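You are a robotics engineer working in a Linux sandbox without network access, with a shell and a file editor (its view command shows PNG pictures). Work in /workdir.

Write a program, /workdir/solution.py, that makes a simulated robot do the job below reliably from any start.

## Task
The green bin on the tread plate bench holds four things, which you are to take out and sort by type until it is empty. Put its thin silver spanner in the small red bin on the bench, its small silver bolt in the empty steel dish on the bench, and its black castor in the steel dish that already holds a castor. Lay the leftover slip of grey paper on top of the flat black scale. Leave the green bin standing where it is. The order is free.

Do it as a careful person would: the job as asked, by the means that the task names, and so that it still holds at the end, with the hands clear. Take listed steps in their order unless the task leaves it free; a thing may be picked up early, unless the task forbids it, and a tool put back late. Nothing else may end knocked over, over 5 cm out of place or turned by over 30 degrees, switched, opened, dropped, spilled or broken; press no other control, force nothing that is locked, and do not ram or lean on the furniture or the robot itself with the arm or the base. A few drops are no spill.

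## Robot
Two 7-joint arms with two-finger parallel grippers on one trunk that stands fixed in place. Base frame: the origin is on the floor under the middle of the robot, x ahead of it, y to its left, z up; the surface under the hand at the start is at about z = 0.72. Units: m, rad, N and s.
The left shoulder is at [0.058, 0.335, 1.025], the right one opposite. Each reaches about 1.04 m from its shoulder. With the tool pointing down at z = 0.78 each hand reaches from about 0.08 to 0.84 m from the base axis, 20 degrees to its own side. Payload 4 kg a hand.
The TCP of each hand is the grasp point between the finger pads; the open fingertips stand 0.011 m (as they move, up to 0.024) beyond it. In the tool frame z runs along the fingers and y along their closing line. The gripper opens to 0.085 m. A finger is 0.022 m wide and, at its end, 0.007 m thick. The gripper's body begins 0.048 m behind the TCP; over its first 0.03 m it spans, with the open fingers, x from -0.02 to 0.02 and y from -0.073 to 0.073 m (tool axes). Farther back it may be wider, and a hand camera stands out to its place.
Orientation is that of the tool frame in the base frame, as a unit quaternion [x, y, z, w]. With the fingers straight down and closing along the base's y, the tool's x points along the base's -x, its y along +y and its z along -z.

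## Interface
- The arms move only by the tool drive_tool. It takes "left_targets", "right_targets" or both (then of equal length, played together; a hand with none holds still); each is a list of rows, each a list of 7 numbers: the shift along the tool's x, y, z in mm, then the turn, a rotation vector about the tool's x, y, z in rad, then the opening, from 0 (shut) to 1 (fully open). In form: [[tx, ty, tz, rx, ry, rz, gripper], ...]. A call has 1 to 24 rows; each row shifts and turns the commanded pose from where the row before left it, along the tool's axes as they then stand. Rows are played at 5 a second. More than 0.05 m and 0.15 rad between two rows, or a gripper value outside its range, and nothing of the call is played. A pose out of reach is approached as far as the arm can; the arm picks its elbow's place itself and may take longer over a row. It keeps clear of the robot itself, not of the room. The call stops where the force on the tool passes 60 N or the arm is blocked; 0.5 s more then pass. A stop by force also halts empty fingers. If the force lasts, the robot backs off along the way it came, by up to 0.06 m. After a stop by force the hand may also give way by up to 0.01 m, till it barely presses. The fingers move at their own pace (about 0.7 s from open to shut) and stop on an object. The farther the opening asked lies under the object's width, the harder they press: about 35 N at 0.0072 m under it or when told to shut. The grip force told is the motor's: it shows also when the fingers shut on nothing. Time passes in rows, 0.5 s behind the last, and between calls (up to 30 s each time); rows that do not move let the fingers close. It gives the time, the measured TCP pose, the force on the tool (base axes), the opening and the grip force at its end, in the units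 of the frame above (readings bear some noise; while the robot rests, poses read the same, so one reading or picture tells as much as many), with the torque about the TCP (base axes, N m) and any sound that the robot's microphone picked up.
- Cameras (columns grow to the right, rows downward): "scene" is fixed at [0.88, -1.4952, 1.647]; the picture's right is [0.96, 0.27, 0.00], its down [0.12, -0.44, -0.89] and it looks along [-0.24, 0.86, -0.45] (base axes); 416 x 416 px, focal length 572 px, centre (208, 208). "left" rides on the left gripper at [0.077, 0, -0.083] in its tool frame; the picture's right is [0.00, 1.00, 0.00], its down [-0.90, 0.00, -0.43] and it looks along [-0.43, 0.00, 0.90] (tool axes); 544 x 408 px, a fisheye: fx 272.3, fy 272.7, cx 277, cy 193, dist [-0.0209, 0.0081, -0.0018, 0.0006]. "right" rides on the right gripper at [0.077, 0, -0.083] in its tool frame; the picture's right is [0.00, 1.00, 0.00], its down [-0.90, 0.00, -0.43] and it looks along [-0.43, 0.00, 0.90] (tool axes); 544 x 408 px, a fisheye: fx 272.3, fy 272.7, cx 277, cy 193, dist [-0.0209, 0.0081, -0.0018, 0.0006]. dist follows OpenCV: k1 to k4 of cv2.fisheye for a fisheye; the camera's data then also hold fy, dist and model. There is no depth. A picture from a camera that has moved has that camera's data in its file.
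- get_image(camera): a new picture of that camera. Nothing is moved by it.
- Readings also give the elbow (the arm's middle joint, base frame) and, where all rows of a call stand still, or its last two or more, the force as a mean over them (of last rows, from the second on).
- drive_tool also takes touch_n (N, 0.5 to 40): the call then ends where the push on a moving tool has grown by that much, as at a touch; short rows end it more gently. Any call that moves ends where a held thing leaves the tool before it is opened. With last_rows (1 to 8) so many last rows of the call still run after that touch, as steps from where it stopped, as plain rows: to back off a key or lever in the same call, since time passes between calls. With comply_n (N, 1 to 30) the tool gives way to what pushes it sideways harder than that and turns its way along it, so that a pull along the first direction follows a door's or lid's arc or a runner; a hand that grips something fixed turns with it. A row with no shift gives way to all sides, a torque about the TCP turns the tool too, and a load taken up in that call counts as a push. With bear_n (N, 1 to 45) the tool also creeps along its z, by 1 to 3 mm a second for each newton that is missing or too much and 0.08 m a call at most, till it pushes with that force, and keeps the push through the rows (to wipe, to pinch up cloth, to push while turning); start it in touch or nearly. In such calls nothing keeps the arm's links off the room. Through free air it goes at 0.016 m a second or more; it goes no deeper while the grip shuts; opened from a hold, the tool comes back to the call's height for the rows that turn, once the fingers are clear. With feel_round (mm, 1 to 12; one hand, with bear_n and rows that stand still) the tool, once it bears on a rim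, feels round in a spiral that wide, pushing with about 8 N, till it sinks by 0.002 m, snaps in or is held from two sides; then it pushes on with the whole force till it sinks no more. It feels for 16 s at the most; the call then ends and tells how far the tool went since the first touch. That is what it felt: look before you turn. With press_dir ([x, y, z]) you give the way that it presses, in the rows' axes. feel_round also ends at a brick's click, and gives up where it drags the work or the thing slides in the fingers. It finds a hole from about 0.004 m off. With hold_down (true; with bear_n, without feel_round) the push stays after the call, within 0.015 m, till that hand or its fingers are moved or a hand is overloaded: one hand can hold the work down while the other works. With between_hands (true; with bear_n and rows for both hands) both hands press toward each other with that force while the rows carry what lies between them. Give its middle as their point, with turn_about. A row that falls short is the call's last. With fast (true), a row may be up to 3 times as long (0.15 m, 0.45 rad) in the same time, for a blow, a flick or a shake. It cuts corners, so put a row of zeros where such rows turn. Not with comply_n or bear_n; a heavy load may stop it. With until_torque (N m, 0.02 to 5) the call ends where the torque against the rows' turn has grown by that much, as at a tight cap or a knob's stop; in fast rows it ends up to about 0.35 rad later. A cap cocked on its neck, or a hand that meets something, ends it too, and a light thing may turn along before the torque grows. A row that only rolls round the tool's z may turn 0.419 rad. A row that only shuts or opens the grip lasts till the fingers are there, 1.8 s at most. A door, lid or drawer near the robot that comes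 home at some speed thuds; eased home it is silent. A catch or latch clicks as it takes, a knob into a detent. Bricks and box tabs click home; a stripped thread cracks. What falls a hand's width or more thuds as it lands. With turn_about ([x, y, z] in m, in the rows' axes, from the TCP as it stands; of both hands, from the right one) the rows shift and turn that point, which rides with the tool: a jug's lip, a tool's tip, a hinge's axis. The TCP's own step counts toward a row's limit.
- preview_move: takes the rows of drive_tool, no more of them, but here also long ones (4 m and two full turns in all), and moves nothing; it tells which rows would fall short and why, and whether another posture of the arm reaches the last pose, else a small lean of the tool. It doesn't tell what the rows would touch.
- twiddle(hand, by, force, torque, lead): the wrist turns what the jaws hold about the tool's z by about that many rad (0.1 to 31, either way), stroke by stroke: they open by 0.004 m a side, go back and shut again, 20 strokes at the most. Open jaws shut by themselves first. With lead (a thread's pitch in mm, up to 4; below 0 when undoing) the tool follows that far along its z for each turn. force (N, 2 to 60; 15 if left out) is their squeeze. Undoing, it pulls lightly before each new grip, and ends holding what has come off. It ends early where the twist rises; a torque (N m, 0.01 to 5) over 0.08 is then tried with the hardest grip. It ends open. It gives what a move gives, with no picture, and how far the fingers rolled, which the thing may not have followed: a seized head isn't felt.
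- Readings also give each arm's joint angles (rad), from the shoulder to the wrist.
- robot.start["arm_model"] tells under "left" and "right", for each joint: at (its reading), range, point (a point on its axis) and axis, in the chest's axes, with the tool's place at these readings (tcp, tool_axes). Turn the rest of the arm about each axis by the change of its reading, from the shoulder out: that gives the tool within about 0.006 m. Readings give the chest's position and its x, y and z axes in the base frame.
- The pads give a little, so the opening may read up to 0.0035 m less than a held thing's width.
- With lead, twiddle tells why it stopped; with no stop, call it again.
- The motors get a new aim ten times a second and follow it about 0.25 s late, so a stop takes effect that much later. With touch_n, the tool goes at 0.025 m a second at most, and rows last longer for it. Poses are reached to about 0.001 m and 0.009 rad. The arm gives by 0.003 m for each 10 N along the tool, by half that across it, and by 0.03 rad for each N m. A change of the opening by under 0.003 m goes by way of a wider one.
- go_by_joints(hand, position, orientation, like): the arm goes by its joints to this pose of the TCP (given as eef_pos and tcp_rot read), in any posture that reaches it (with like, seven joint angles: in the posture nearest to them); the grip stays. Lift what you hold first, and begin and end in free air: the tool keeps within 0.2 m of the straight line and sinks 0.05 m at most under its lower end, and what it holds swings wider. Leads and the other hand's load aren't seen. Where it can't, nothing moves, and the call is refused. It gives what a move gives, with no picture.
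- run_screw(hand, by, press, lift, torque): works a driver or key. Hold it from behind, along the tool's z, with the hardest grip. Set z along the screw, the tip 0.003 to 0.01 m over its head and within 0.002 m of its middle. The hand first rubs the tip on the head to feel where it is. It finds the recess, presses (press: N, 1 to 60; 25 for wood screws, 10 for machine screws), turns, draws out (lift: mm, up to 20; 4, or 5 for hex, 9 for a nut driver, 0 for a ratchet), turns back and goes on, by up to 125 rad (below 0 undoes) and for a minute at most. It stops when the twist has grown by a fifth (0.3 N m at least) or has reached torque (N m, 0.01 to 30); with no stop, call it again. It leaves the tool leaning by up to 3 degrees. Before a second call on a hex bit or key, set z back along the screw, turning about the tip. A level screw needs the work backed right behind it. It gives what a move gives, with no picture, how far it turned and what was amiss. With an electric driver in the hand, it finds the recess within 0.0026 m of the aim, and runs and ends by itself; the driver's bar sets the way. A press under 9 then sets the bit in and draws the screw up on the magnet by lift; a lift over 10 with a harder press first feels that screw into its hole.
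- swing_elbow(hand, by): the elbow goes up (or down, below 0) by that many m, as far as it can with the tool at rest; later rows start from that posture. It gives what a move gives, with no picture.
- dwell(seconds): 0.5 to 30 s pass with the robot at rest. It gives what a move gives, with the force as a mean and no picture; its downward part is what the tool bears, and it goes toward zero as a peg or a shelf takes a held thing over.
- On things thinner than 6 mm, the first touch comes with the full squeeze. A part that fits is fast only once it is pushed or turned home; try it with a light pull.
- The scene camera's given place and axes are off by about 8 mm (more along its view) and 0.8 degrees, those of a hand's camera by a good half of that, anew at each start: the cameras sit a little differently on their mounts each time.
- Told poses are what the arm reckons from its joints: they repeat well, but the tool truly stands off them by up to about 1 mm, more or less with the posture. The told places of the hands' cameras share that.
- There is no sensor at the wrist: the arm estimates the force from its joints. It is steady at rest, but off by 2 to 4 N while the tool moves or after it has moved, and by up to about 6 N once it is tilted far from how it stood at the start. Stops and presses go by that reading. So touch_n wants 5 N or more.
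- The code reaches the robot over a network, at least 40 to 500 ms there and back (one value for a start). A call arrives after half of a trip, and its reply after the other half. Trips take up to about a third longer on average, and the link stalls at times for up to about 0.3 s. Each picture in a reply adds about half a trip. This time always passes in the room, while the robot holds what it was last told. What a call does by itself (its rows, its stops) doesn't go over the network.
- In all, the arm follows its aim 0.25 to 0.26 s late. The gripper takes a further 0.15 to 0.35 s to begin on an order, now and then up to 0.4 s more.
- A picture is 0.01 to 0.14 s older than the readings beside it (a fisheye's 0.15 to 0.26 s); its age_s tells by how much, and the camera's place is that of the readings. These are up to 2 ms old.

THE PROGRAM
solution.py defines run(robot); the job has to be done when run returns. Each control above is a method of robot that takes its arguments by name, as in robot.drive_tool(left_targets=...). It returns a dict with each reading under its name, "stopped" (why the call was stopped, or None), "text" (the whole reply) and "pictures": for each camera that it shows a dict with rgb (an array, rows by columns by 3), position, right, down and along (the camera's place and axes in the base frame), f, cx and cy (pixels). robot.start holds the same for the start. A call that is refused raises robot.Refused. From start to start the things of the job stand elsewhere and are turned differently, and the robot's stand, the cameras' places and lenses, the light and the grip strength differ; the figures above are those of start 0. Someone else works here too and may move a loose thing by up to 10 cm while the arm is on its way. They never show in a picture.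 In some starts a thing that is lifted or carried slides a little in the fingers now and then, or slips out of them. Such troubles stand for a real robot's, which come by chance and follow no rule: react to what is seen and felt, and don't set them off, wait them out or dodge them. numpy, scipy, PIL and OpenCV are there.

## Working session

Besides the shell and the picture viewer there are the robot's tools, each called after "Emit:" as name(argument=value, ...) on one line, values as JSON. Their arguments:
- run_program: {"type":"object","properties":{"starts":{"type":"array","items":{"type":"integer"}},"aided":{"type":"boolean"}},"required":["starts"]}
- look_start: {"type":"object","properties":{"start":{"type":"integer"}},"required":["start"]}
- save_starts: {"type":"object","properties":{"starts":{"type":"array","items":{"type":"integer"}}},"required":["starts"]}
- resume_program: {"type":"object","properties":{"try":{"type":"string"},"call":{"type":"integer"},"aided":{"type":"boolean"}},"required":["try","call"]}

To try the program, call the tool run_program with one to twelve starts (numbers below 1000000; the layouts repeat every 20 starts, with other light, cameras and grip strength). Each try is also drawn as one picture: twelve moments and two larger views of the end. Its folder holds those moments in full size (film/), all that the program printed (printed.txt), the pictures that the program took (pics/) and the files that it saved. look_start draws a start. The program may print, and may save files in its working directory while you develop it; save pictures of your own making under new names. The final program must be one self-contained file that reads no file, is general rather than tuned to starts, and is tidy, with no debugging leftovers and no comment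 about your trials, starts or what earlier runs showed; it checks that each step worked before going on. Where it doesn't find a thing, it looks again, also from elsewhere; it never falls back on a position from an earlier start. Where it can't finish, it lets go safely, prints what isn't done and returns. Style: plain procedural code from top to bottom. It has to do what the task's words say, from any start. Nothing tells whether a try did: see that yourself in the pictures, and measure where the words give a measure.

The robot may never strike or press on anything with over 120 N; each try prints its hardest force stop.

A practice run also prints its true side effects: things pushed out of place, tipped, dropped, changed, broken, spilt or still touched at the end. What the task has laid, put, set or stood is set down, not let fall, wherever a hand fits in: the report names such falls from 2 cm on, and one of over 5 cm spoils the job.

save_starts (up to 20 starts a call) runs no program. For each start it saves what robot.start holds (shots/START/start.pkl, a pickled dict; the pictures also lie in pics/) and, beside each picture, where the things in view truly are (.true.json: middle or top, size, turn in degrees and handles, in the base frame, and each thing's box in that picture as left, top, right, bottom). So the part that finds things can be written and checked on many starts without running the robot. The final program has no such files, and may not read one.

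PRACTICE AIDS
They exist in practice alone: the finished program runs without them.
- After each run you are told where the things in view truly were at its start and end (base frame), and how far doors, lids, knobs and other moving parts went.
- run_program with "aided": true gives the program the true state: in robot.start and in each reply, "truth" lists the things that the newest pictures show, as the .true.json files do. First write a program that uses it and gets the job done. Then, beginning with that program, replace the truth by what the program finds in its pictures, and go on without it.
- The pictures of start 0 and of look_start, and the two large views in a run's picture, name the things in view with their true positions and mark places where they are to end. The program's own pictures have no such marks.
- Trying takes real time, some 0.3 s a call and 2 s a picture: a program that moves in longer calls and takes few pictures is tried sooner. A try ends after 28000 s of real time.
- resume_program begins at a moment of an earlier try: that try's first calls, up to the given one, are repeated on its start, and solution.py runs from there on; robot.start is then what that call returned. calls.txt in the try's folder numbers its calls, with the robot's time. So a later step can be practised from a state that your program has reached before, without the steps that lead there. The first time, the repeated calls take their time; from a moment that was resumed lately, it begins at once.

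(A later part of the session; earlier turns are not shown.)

View /workdir/dev/m_left_0.png

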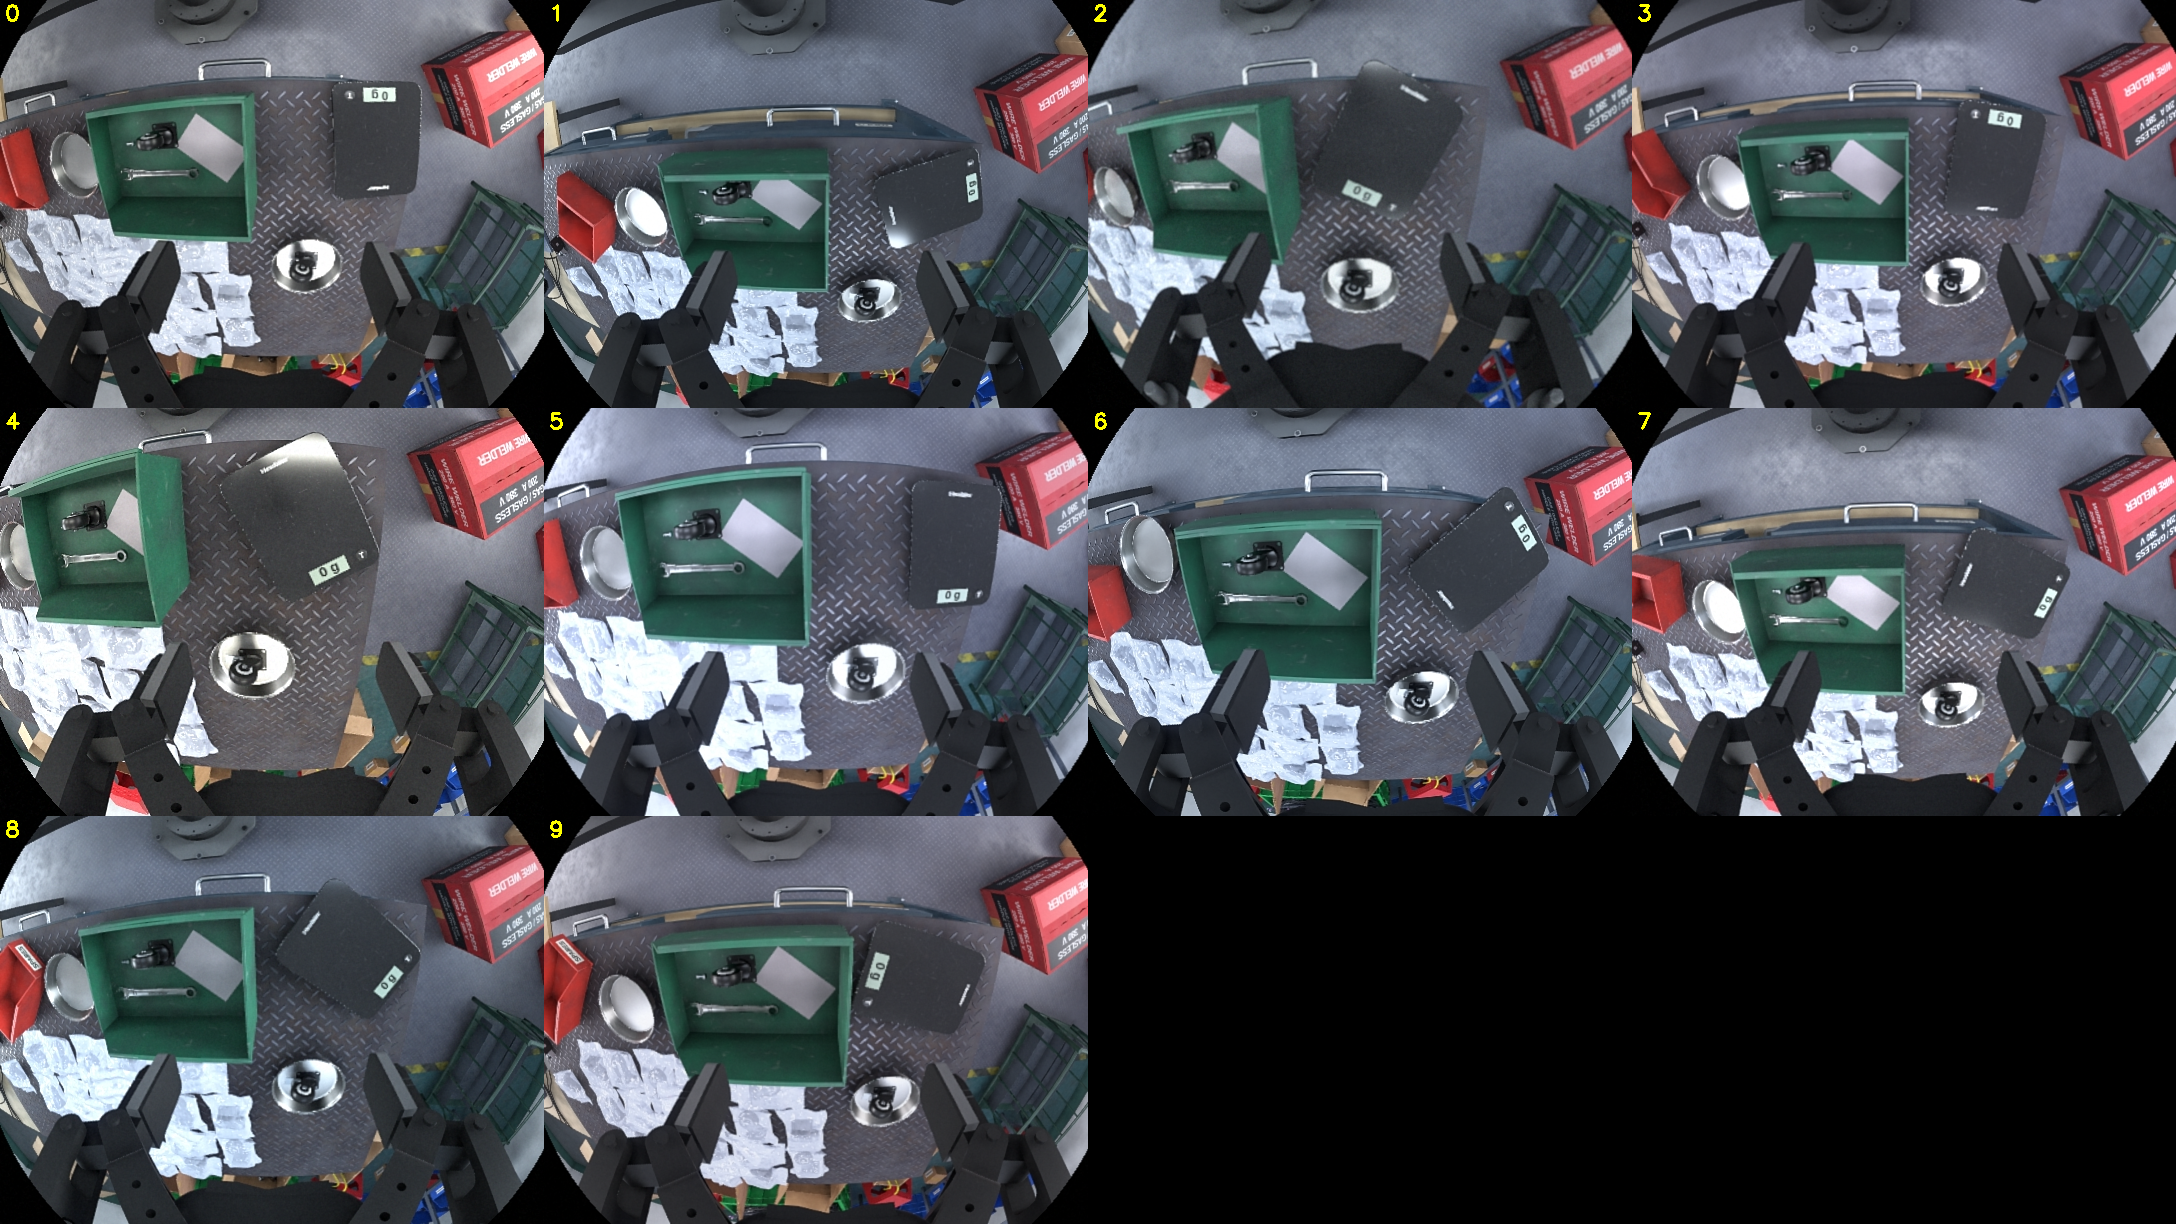

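View /workdir/dev/m_right_0.png

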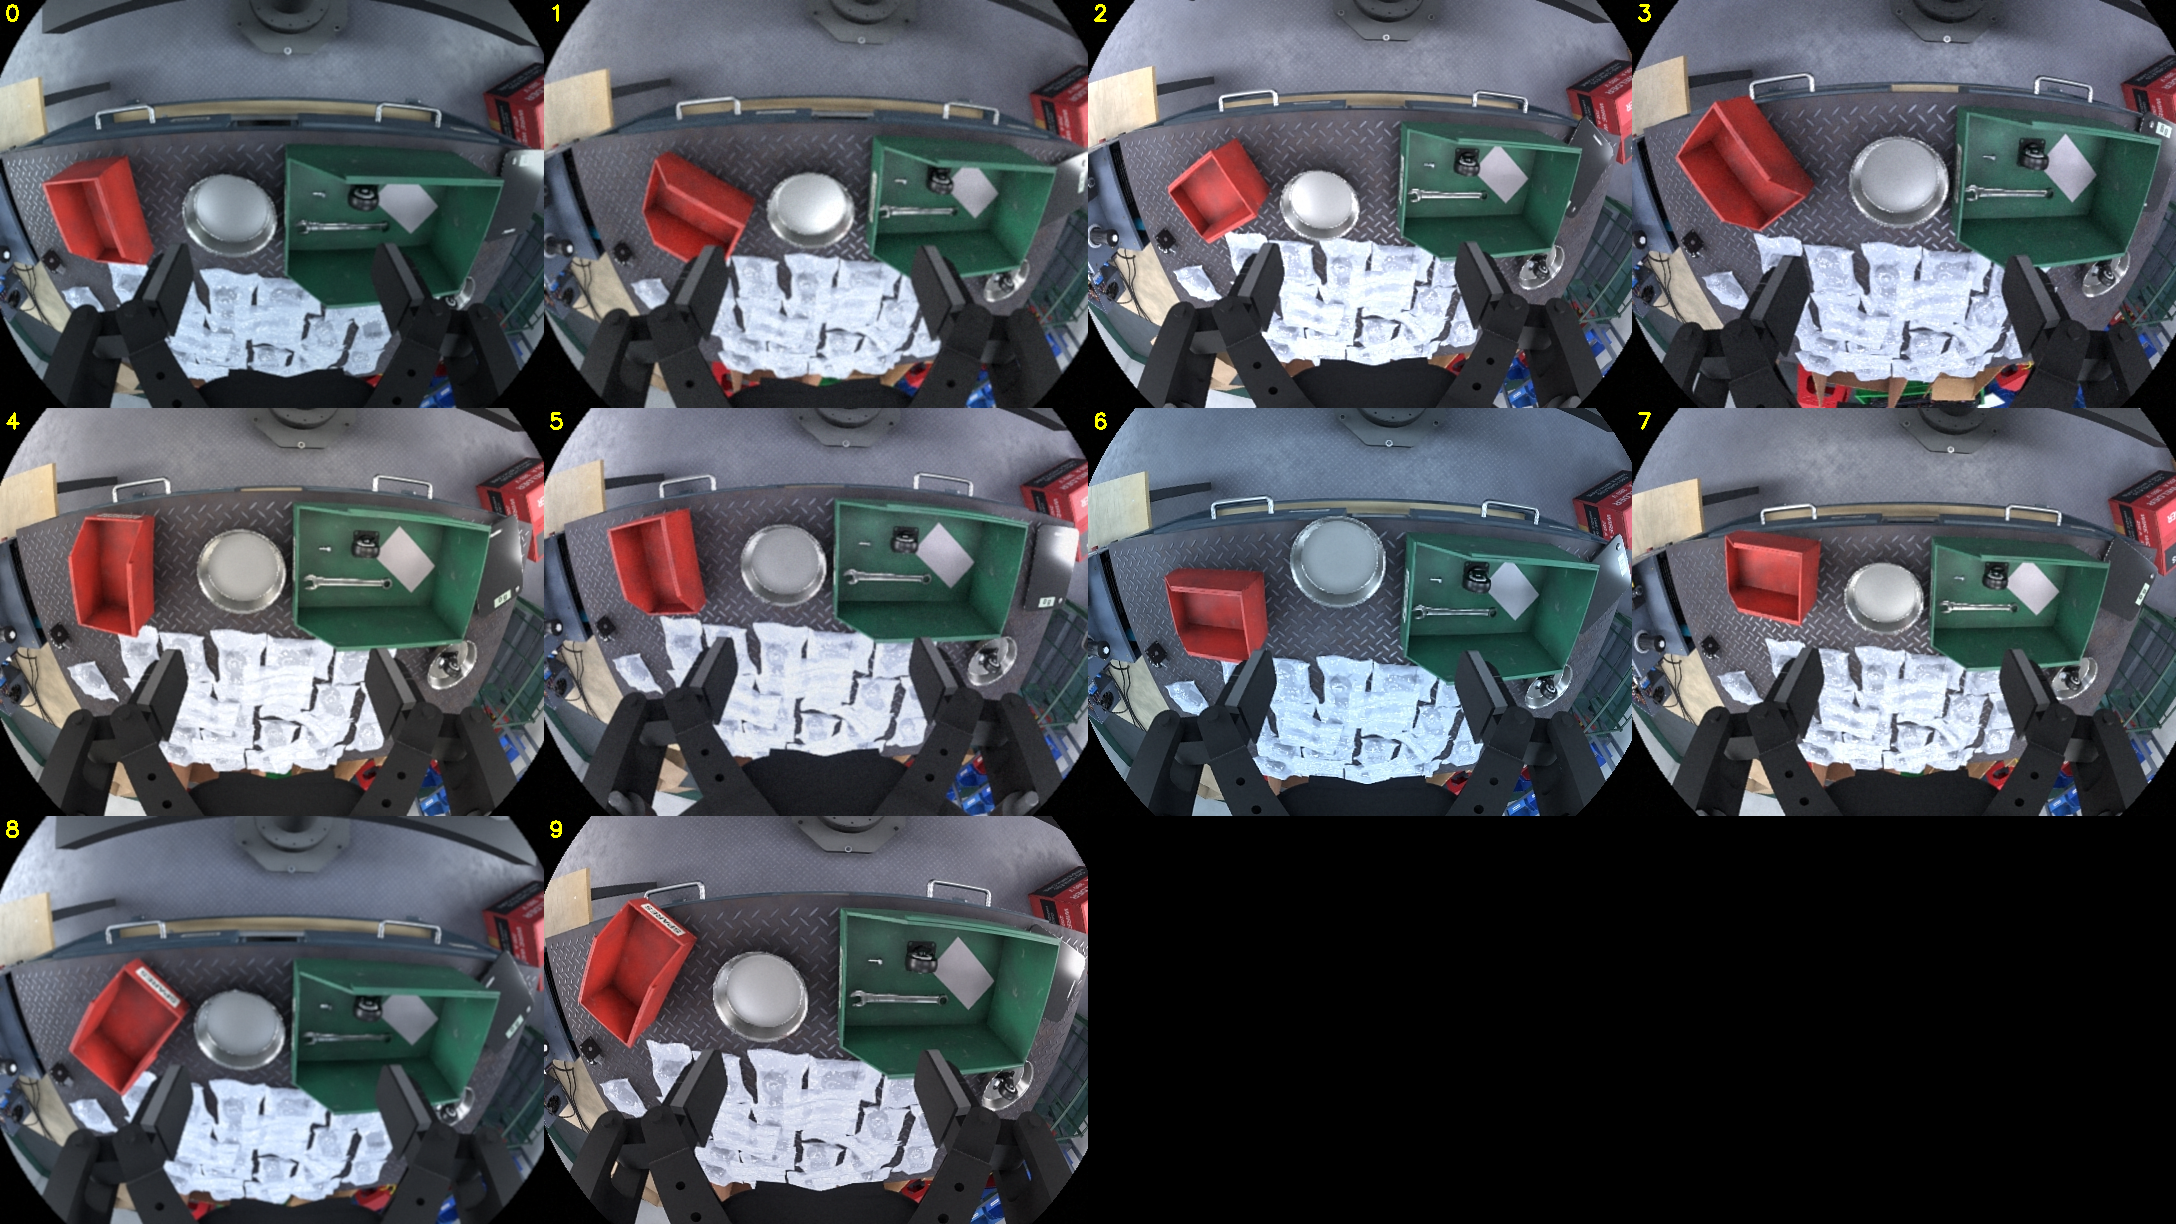

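View /workdir/dev/m_scene_0.png

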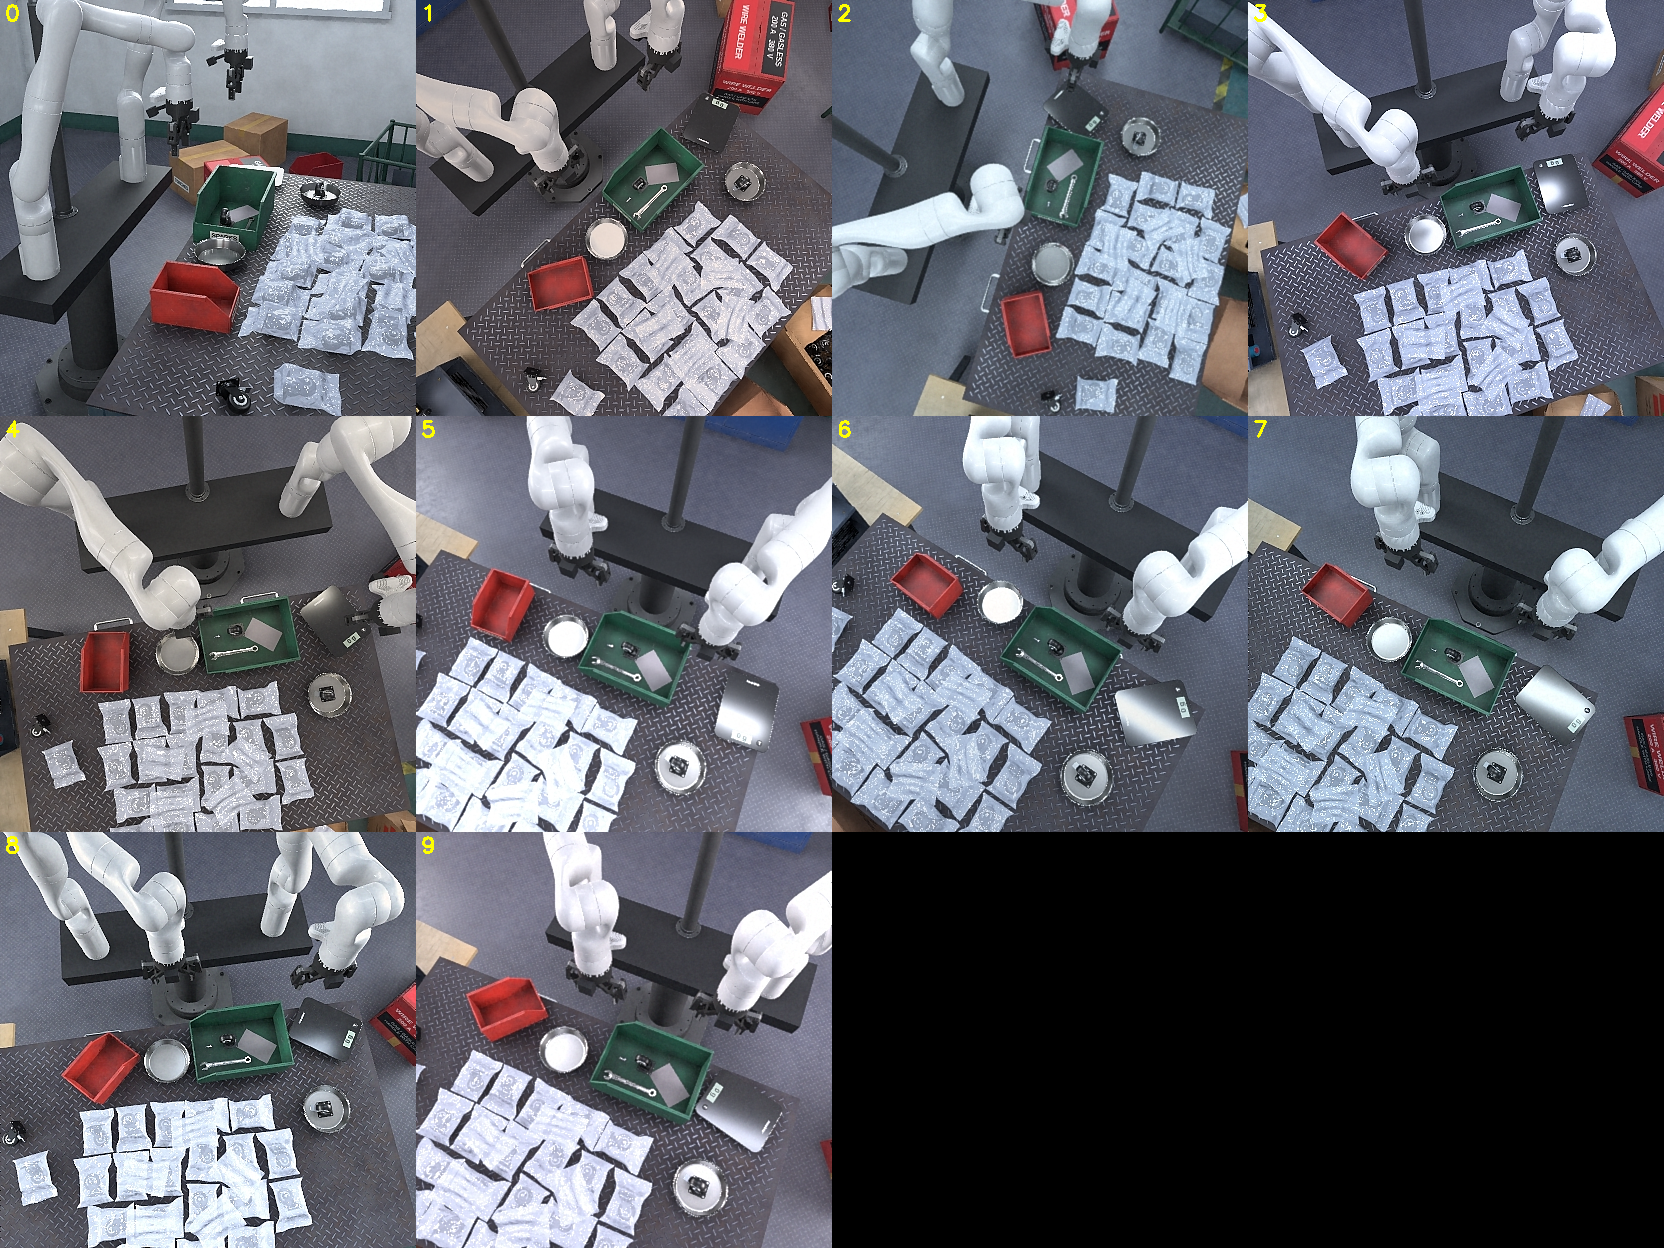

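```bash
cd /workdir
cat > dev/base.py <<'E'
import numpy as np, time, pickle
from scipy.spatial.transform import Rotation as Rot
S={}
def pose(h):
    r=S['r']; return np.array(r[h+'_eef_pos']),Rot.from_quat(r[h+'_tcp_rot']).as_matrix()
def down(yaw=0.,tilt=(0,0,0)):
    return Rot.from_rotvec(np.radians(tilt)).as_matrix()@Rot.from_euler('z',yaw,degrees=True).as_matrix()@np.diag([-1.,1,-1])
def rows(h,p,R,g,step=0.04,turn=0.13):
    p0,R0=pose(h); p=np.array(p,float)
    rv=Rot.from_matrix(R0.T@R).as_rotvec()
    n=int(max(1,np.ceil(np.linalg.norm(p-p0)/step),np.ceil(np.linalg.norm(rv)/turn)))
    out=[]
    for i in range(n):
        Ri=R0@Rot.from_rotvec(rv*i/n).as_matrix()
        out.append([*map(float,Ri.T@(p-p0)/n*1000),*map(float,rv/n),float(g)])
    return out
def brief(h,tag=''):
    r=S['r']; p,R=pose(h)
    print(tag,'t=%.1f'%r['clock'],h,p,'z',R[:,2].round(3),'F',r[h+'_ft_force'],'gap',r[h+'_finger_gap'],'gf',r[h+'_gripper_force'],'stop',r['stopped'],'pics',list(r.get('pictures',{})),flush=True)
def drive(h,rw,**k):
    for i in range(0,len(rw),24):
        S['r']=S['robot'].drive_tool(**{h+'_targets':rw[i:i+24]},**k)
        if S['r']['stopped']: break
    return S['r']
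def move(h,p,R,g,step=0.04,**k):
    drive(h,rows(h,p,R,g,step),**k); brief(h,'move %s'%np.round(p,4)); return S['r']
def grip(h,g,**k):
    drive(h,[[0,0,0,0,0,0,g]],**k); brief(h,'grip'); return S['r']
def pic(c):
    r=S['robot'].get_image(camera=c); S['pic']=r; return r
def thing(name,r=None):
    return [t for t in (r or S['robot'].start)['truth'] if t['name']==name]
def init(robot):
    S['robot']=robot; S['r']=robot.start
E
cat > dev/e1.py <<'E'
def run(robot):
    init(robot)
    print(type(robot.start['truth']), str(robot.start['truth'])[:300])
    t=time.time()
    r=move('right',[0.42,-0.35,1.03],down(),1); print(r['text']); print(r.keys()); print(time.time()-t)
    r=pic('right'); print(r['text']); print(r.keys()); print(time.time()-t)
    move('left',[0.56,0.12,0.95],down(),1); pic('left')
    move('left',[0.53,0.12,0.88],down(),1); pic('left')
    move('left',[0.505,0.07,0.86],down(-90),1); pic('left');pic('scene')
    move('left',[0.505,0.10,0.92],down(-90),0); pic('left');pic('scene')
    move('left',[0.6,0.3,0.95],down(0),1)
    print(robot.preview_move(left_targets=rows('left',[0.8,0.37,0.9],down(),1,step=1))['text'])
    print(robot.preview_move(left_targets=rows('left',[0.7,0.37,0.9],down(),1,step=1)))
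    move('left',[0.76,0.37,0.86],down(0),1); pic('left')
    move('left',[0.70,0.37,0.83],down(0,(0,-25,0)),1); pic('left');pic('scene')
    move('left',[0.75,0.33,0.84],down(90),1); pic('left')
    print(S['r']['text'])
    move('right',[0.55,-0.36,0.9],down(),1); pic('right')
    move('right',[0.53,-0.12,0.88],down(),1); pic('right')
    print(time.time()-t)
E
cat dev/base.py dev/e1.py > solution.py
```

```text
(no output)
```

Emit:
run_program(starts=[0], aided=true)

```text
start 0: the program ran to its end; ended at 28 s after 26 calls; force stops 0; side effects: none; picture: runs/002_start0/film.png
truly, at the start (base frame, m): bare castor middle [0.476, 0.101, 0.726], turned -89.0 degrees; steel parts dish middle [0.75, 0.37, 0.741], turned -90.0 degrees; spanner middle [0.55, 0.075, 0.728], turned -90.0 degrees; small red spares bin middle [0.519, -0.36, 0.77], turned 93.0 degrees; castor bolt middle [0.485, 0.024, 0.728], turned -90.0 degrees; steel parts dish middle [0.514, -0.119, 0.741], turned 92.0 degrees; paper scrap middle [0.505, 0.19, 0.724], its own corners [[0.513, 0.26, 0.724], [0.439, 0.166, 0.724], [0.498, 0.12, 0.724], [0.572, 0.214, 0.724]], 100% lying open; kitchen scale middle [0.487, 0.492, 0.729], turned -84.0 degrees; bare castor wheel middle [0.476, 0.087, 0.765], turned to -0.5 degrees (shut 0.0, open 360.0); bare castor fork middle [0.476, 0.096, 0.746], turned to -1.3 degrees (shut 0.0, open 360.0); large green spares bin middle [0.505, 0.12, 0.79], turned 0.0 degrees; kitchen scale tare button middle [0.407, 0.429, 0.739], slid to -0.0 (shut 0.0, open 0.002); bagged castor middle [0.71, 0.005, 0.745], turned -5.0 degrees; far brake castor wheel middle [0.747, 0.356, 0.775], turned to 0.1 degrees (shut 0.0, open 360.0);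 full polythene bag middle [0.714, -0.01, 0.74]
truly, at the end (base frame, m): bare castor middle [0.476, 0.101, 0.726], turned -89.0 degrees; steel parts dish middle [0.75, 0.37, 0.741], turned -90.0 degrees; spanner middle [0.55, 0.075, 0.728], turned -90.0 degrees; small red spares bin middle [0.519, -0.36, 0.77], turned 93.0 degrees; castor bolt middle [0.485, 0.024, 0.728], turned -90.0 degrees; steel parts dish middle [0.514, -0.119, 0.741], turned 92.0 degrees; paper scrap middle [0.505, 0.19, 0.724], its own corners [[0.513, 0.26, 0.724], [0.439, 0.166, 0.724], [0.498, 0.12, 0.724], [0.572, 0.214, 0.724]], 100% lying open; kitchen scale middle [0.487, 0.492, 0.729], turned -84.0 degrees; far brake castor wheel middle [0.747, 0.356, 0.775], turned to 0.1 degrees (shut 0.0, open 360.0); far brake castor fork middle [0.749, 0.365, 0.756], turned to -12.6 degrees (shut 0.0, open 360.0); far brake castor pedal middle [0.743, 0.337, 0.746], turned to -0.0 degrees (shut 0.0, open 24.0); far brake castor middle [0.75, 0.37, 0.736], turned -90.0 degrees; bagged castor middle [0.848, 0.192, 0.745], turned 92.0 degrees; full polythene bag middle [0.861, 0.196, 0.742]; castor fork middle [0.867, 0.197, 0.74], turned to -1.9 degrees (shut 0.0, open 360.0); castor wheel middle [0.886, 0.207, 0.736], turned to -0.1 degrees (shut 0.0, open 360.0)
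truly, parts that move: bare castor wheel turns from 0 (shut) to 360 (open) degrees: -0.5 at the start, -0.5 to -0.5 on the way, -0.5 at the end; bare castor fork turns from 0 (shut) to 360 (open) degrees: -1.3 at the start, -1.3 to -1.3 on the way, -1.3 at the end; kitchen scale tare button slides from 0 (shut) to 2 (open) mm: -0 at the start, -0 to -0 on the way, -0 at the end; far brake castor wheel turns from 0 (shut) to 360 (open) degrees: 0.1 at the start, 0.1 to 0.1 on the way, 0.1 at the end; castor wheel turns from 0 (shut) to 360 (open) degrees: -0.4 at the start, -0.4 to -0.1 on the way, -0.1 at the end; castor fork turns from 0 (shut) to 360 (open) degrees: -1.5 at the start, -1.9 to -1.5 on the way, -1.9 at the end; castor fork turns from 0 (shut) to 360 (open) degrees: -1.6 at the start, -1.6 to -1.6 on the way, -1.6 at the end; castor fork turns from 0 (shut) to 360 (open) degrees: -1.2 at the start, -1.2 to -1.2 on the way, -1.2 at the end
.756], 'moves': 'turns', 'axis': [0.0, 0.0, 1.0], 'pivot': [0.75, 0.37, 0.742], 'now': -12.6, 'shut_open': [0.0, 360.0]}, {'name': 'large green spares bin', 'centre': [0.505, 0.12, 0.79], 'size': [0.2, 0.3, 0.14], 'yaw': 0.0, 'tilt': 0, 'foot_top_z': [0.72, 0.86]}, {'name': 'far brake castor', 'centre': [0.75, 0.37, 0.736], 'size': [0.05, 0.05, 0.004], 'yaw': -90.0, 'tilt': 0, 'foot_top_z': [0.734, 0.738]}, {'name': 'castor wheel', 'centre': [0.72, 0.128, 0.736], 'moves': 'turns', 'axis': [-0.01, 0.22, 0.98], 'pivot': [0.72, 0.128, 0.736], 'now': -0.1, 'shut_open': [0.0, 360.0]}, {'name': 'front left full polythene bag of the heap', 'centre': [0.73, 0.133, 0.741], 'corners': [[0.789, 0.198, 0.739], [0.676, 0.205, 0.731], [0.675, 0.064, 0.731], [0.779, 0.058, 0.761]], 'top_z': 0.776}, {'name': 'bare castor wheel', 'centre':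 [0.476, 0.087, 0.765], 'moves': 'turns', 'axis': [1.0, -0.01, 0.0], 'pivot': [0.476, 0.087, 0.765], 'now': -0.5, 'shut_open': [0.0, 360.0]}], 'pictures': {}}
move [0.76 0.37 0.86] t=18.7 left [0.7596 0.3717 0.8618] z [ 0.    -0.002 -1.   ] F [0.0, 0.1, -0.5] gap 0.0852 gf 0.2 stop None pics []
move [0.7  0.37 0.83] t=20.5 left [0.7002 0.3698 0.831 ] z [ 0.424  0.    -0.906] F [0.7, 0.0, 0.9] gap 0.0852 gf 0.1 stop None pics []
move [0.75 0.33 0.84] t=23.8 left [0.7492 0.3294 0.839 ] z [-0.001 -0.001 -1.   ] F [-0.5, 0.0, 0.1] gap 0.0852 gf 0.0 stop None pics []
clock: 23.8
left_eef_pos: [0.7492, 0.3294, 0.839]
left_tcp_rot: [-0.706, 0.708, 0.0, -0.001]
left_ft_force: [-0.5, 0.0, 0.1]
left_ft_torque: [-0.1, 0.0, 0.05]
left_finger_gap: 0.0852
left_gripper_force: 0.0
left_joint angles: [-0.239, 1.361, -1.393, 0.592, 1.304, 1.649, 1.23]
left_elbow: [0.4563, 0.4371, 1.118]
right_eef_pos: [0.4192, -0.35, 1.0301]
right_tcp_rot: [-0.001, 1.0, 0.0, 0.001]
right_ft_force: [0.3, 0.1, -0.9]
right_ft_torque: [-0.16, 0.07, -0.06]
right_finger_gap: 0.0852
right_gripper_force: 0.1
right_joint angles: [-0.6, 0.199, -0.649, 1.735, 0.127, 1.25, 3.061]
right_elbow: [0.1221, -0.3798, 1.438]
left joints allow a turn about the tool's z of: [1.745, -4.363]
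chest position: [0.0003, 0.0002, 1.0246]
chest axes: [[1.0, 0.0, 0.0], [0.0, 1.0, 0.0], [0.0, 0.0, 1.0]]
move [ 0.55 -0.36  0.9 ] t=25.6 right [ 0.5504 -0.3606  0.8986] z [-0.002 -0.    -1.   ] F [0.3, -0.9, 0.2] gap 0.0852 gf 0.1 stop None pics []
move [ 0.53 -0.12  0.88] t=27.6 right [ 0.5306 -0.119   0.8804] z [-0.    -0.002 -1.   ] F [-0.7, -0.2, -1.2] gap 0.0852 gf 0.0 stop None pics []
50.5812029838562
```

```bash
cd /workdir; ls runs/002_start0 runs/002_start0/pics | head -60; cut -c1-420 runs/002_start0/printed.txt | sed -n '18,24p;38,58p'; head -5 runs/002_start0/calls.txt | cut -c1-200
cat > dev/sheet.py <<'E'
import cv2,sys,numpy as np
out=sys.argv[1]; cols=int(sys.argv[2]); sc=float(sys.argv[3]); fs=sys.argv[4:]
ims=[]
for f in fs:
    im=cv2.imread(f); h,w=im.shape[:2]; k=min(544/w,408/h); im=cv2.resize(im,None,fx=k,fy=k,interpolation=cv2.INTER_AREA)
    c=np.zeros((408,544,3),np.uint8); c[:im.shape[0],:im.shape[1]]=im[:408,:544]
    c=cv2.resize(c,None,fx=sc,fy=sc,interpolation=cv2.INTER_CUBIC if sc>1 else cv2.INTER_AREA)
    cv2.putText(c,f.split('/')[-1][:-4],(3,15),0,0.5,(0,255,255),1); ims.append(c)
while len(ims)%cols: ims.append(ims[0]*0)
cv2.imwrite(out,np.vstack([np.hstack(ims[i:i+cols]) for i in range(0,len(ims),cols)]))
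E
python3 dev/sheet.py dev/s.png 3 1 $(ls runs/002_start0/pics/*.png | grep -v 000_)
```

```text
runs/002_start0:
calls.txt
film
film.png
pics
printed.txt
solution.py

runs/002_start0/pics:
000_left.json
000_left.png
000_right.json
000_right.png
000_scene.json
000_scene.png
002_right.json
002_right.png
005_left.json
005_left.png
007_left.json
007_left.png
010_left.json
010_left.png
011_scene.json
011_scene.png
013_left.json
013_left.png
014_scene.json
014_scene.png
020_left.json
020_left.png
022_left.json
022_left.png
023_scene.json
023_scene.png
025_left.json
025_left.png
027_right.json
027_right.png
030_right.json
030_right.png
right_joint angles: [-0.604, 0.201, -0.653, 1.733, 0.126, 1.25, 3.063]
right_elbow: [0.1222, -0.3809, 1.4379]
right joints allow a turn about the tool's z of: [6.283, 0.0]
chest position: [0.0003, 0.0002, 1.0246]
chest axes: [[1.0, 0.0, 0.0], [0.0, 1.0, 0.0], [0.0, 0.0, 1.0]]
dict_keys(['stopped', 'text', 'clock', 'left_eef_pos', 'left_tcp_rot', 'left_ft_force', 'left_ft_torque', 'left_finger_gap', 'left_gripper_force', 'left_joint angles', 'left_elbow', 'right_eef_pos', 'right_tcp_rot', 'right_ft_force', 'right_ft_torque', 'right_finger_gap', 'right_gripper_force', 'right_joint angles', 'right_elbow', "right joints allow a turn about the tool's z of", 'chest position', 'chest axes', 'tru
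2.995098352432251
clock: 23.8
left_eef_pos: [0.7492, 0.3294, 0.839]
left_tcp_rot: [-0.706, 0.708, 0.0, -0.001]
left_ft_force: [-0.5, 0.0, 0.1]
left_ft_torque: [-0.1, 0.0, 0.05]
left_finger_gap: 0.0852
left_gripper_force: 0.0
left_joint angles: [-0.239, 1.361, -1.393, 0.592, 1.304, 1.649, 1.23]
left_elbow: [0.4563, 0.4371, 1.118]
right_eef_pos: [0.4192, -0.35, 1.0301]
right_tcp_rot: [-0.001, 1.0, 0.0, 0.001]
right_ft_force: [0.3, 0.1, -0.9]
right_ft_torque: [-0.16, 0.07, -0.06]
right_finger_gap: 0.0852
right_gripper_force: 0.1
right_joint angles: [-0.6, 0.199, -0.649, 1.735, 0.127, 1.25, 3.061]
right_elbow: [0.1221, -0.3798, 1.438]
left joints allow a turn about the tool's z of: [1.745, -4.363]
chest position: [0.0003, 0.0002, 1.0246]
chest axes: [[1.0, 0.0, 0.0], [0.0, 1.0, 0.0], [0.0, 0.0, 1.0]]
move [ 0.55 -0.36  0.9 ] t=25.6 right [ 0.5504 -0.3606  0.8986] z [-0.002 -0.    -1.   ] F [0.3, -0.9, 0.2] gap 0.0852 gf 0.1 stop None pics []
1 2.9 s drive_tool
2 3.0 s get_image
3 5.7 s drive_tool
4 5.7 s get_image
5 7.5 s drive_tool
```

View /workdir/dev/s.png

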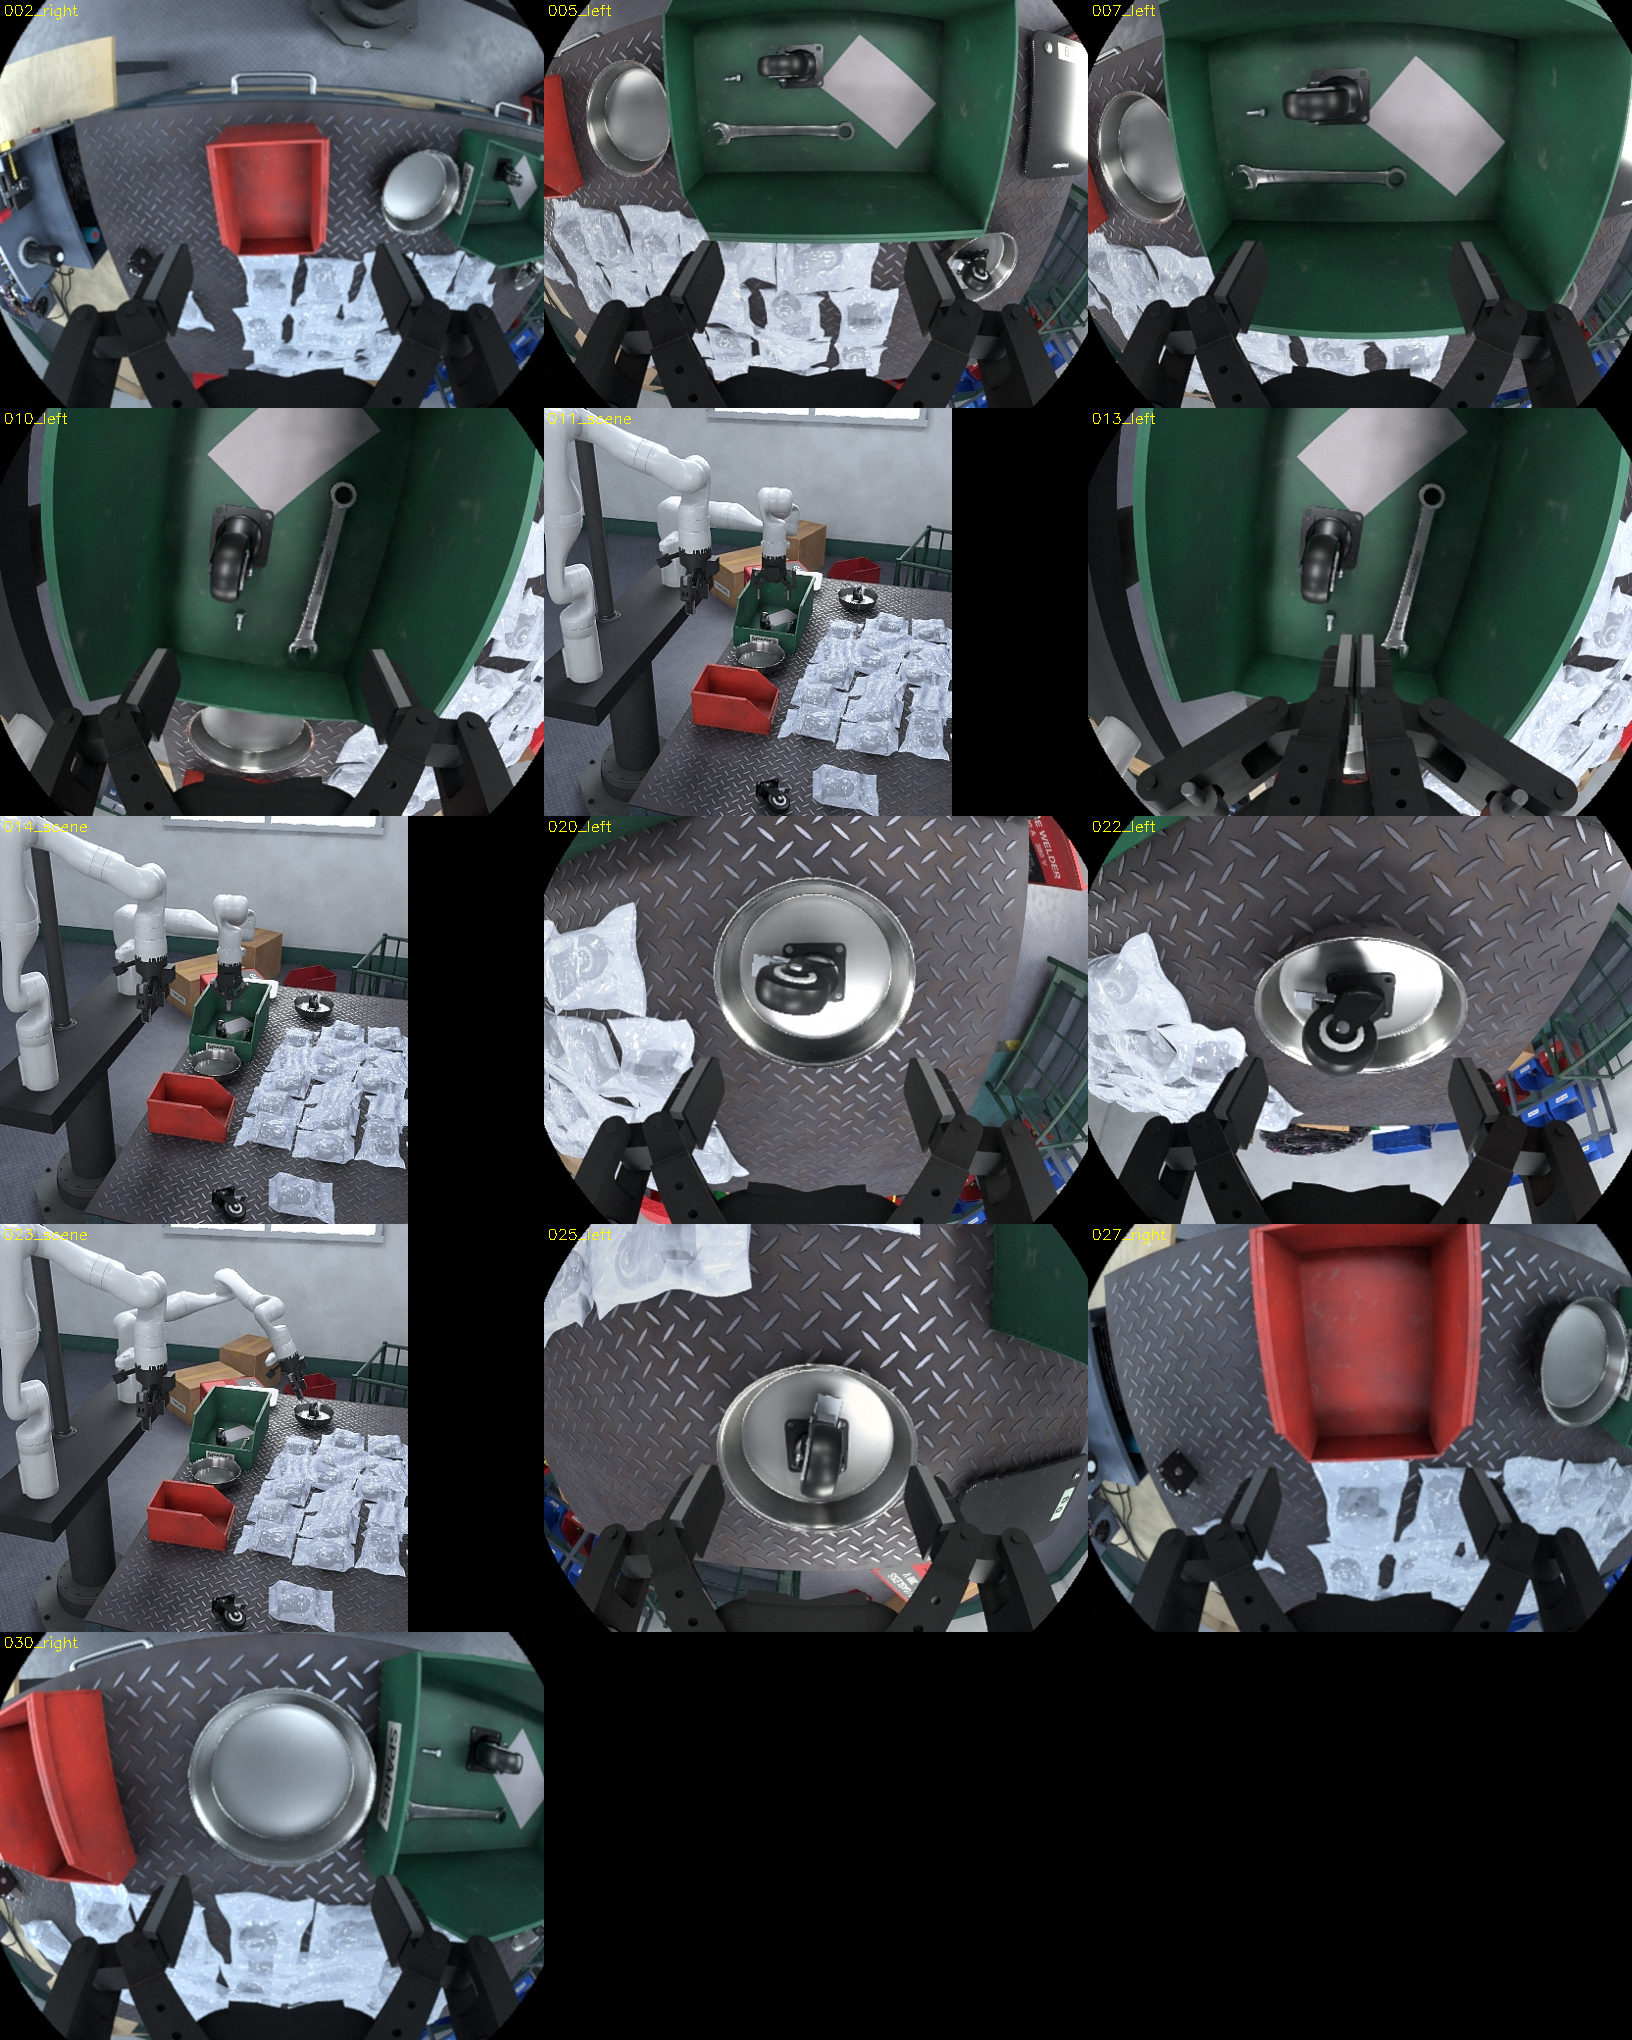

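```bash
cd /workdir; grep -n -v "^left_\|^right_\|^chest" runs/002_start0/printed.txt | cut -c1-330 | sed -n '8,22p'; cat runs/002_start0/calls.txt | tr '\n' ';'
```

```text
26:dict_keys(['stopped', 'text', 'taken', 'truth', 'pictures'])
27:5.094000816345215
28:move [0.56 0.12 0.95] t=5.7 left [0.5597 0.1208 0.9507] z [ 0.  0. -1.] F [0.9, -0.2, -1.0] gap 0.0852 gf 0.1 stop None pics []
29:move [0.53 0.12 0.88] t=7.5 left [0.531  0.1195 0.8798] z [ 0.  0. -1.] F [0.6, -0.2, -0.2] gap 0.0852 gf 0.1 stop None pics []
30:move [0.505 0.07  0.86 ] t=11.1 left [0.5066 0.0751 0.8616] z [ 0.003  0.    -1.   ] F [0.3, 0.2, 0.5] gap 0.0852 gf 0.0 stop None pics []
31:move [0.505 0.1   0.92 ] t=12.6 left [0.5054 0.0765 0.8639] z [ 0.003  0.003 -1.   ] F [0.3, 0.3, -0.8] gap 0.0 gf 28.0 stop None pics []
32:move [0.6  0.3  0.95] t=16.2 left [0.5998 0.2992 0.9488] z [-0.002  0.    -1.   ] F [-0.5, 0.3, 0.9] gap 0.0852 gf 0.1 stop None pics []
33:left hand would fall short: row 1 (row 1: joint 7 at its end (1 is at the shoulder); short by 0.034 m and 0.0 rad; no clear posture reaches the last pose from here; it does with the tool turned by [0.0, -0.262, 0.0] rad about the base axes)
34:{'stopped': None, 'text': 'every row is in reach', 'every row is in reach': '', 'truth': [{'name': 'bare castor', 'centre': [0.476, 0.101, 0.726], 'size': [0.05, 0.05, 0.004], 'yaw': -89.0, 'tilt': 0, 'foot_top_z': [0.724, 0.729]}, {'name': 'steel parts dish', 'centre': [0.75, 0.37, 0.741], 'size': [0.15, 0.146, 0.042], 'yaw'
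35:move [0.76 0.37 0.86] t=18.7 left [0.7596 0.3717 0.8618] z [ 0.    -0.002 -1.   ] F [0.0, 0.1, -0.5] gap 0.0852 gf 0.2 stop None pics []
36:move [0.7  0.37 0.83] t=20.5 left [0.7002 0.3698 0.831 ] z [ 0.424  0.    -0.906] F [0.7, 0.0, 0.9] gap 0.0852 gf 0.1 stop None pics []
37:move [0.75 0.33 0.84] t=23.8 left [0.7492 0.3294 0.839 ] z [-0.001 -0.001 -1.   ] F [-0.5, 0.0, 0.1] gap 0.0852 gf 0.0 stop None pics []
38:clock: 23.8
55:left joints allow a turn about the tool's z of: [1.745, -4.363]
58:move [ 0.55 -0.36  0.9 ] t=25.6 right [ 0.5504 -0.3606  0.8986] z [-0.002 -0.    -1.   ] F [0.3, -0.9, 0.2] gap 0.0852 gf 0.1 stop None pics []
1 2.9 s drive_tool;2 3.0 s get_image;3 5.7 s drive_tool;4 5.7 s get_image;5 7.5 s drive_tool;6 7.5 s get_image;7 11.1 s drive_tool;8 11.1 s get_image;9 11.2 s get_image;10 12.6 s drive_tool;11 12.6 s get_image;12 12.7 s get_image;13 16.2 s drive_tool;14 16.2 s preview_move;15 16.3 s preview_move;16 18.7 s drive_tool;17 18.7 s get_image;18 20.5 s drive_tool;19 20.6 s get_image;20 20.6 s get_image;21 23.8 s drive_tool;22 23.8 s get_image;23 25.6 s drive_tool;24 25.6 s get_image;25 27.6 s drive_tool;26 27.6 s get_image;
```

```bash
cd /workdir; python3 - <<'E'
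s=open('dev/base.py').read()
s=s.replace("'pics',list(r.get('pictures',{})),flush=True)","'j',r[h+'_joint angles'],extra(r),flush=True)")
s+='''
def extra(r):
    return [l for l in r['text'].split('\\n') if not l.startswith(('clock','left_','right_','chest','left joints','right joints'))]
def show(name,c='left'):
    r=pic(c)
    for t in thing(name,r): print('   ',{k:v for k,v in t.items() if k not in('box','own_corners')})
'''
open('dev/base.py','w').write(s)
E
cat > dev/e2.py <<'E'
def run(robot):
    init(robot)
    move('right',[0.42,-0.35,1.03],down(-30),1)
    p=np.array(thing('paper scrap')[0]['centre'])
    # paper long axis at 52 deg; close along long axis -> tool y at 52 deg -> yaw -38 or 142
    R=down(142-0)
    move('left',[p[0],p[1]-0.02,0.95],down(90),0.5)
    R=down(90+20)
    move('left',[p[0],p[1]-0.02,0.90],R,0.5)
    R=down(142)
    move('left',[p[0],p[1],0.90],R,0.5); show('paper scrap')
    move('left',[p[0],p[1],0.76],R,0.5,step=0.02,touch_n=8); show('paper scrap')
    move('left',[p[0],p[1],0.72],R,0.5,step=0.003,touch_n=6); show('paper scrap')
    drive('left',[[0,0,0,0,0,0,0.5]]*3+[[0,0,0,0,0,0,g] for g in np.linspace(0.45,0,10)]+[[0,0,0,0,0,0,0]]*3,bear_n=8); brief('left','pinch'); show('paper scrap')
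    q,_=pose('left')
    move('left',q+[0,0,0.03],R,0,step=0.01); show('paper scrap')
    move('left',q+[0,0,0.2],R,0,step=0.03); show('paper scrap'); pic('scene')
E
cat dev/base.py dev/e2.py > solution.py
```

```text
(no output)
```

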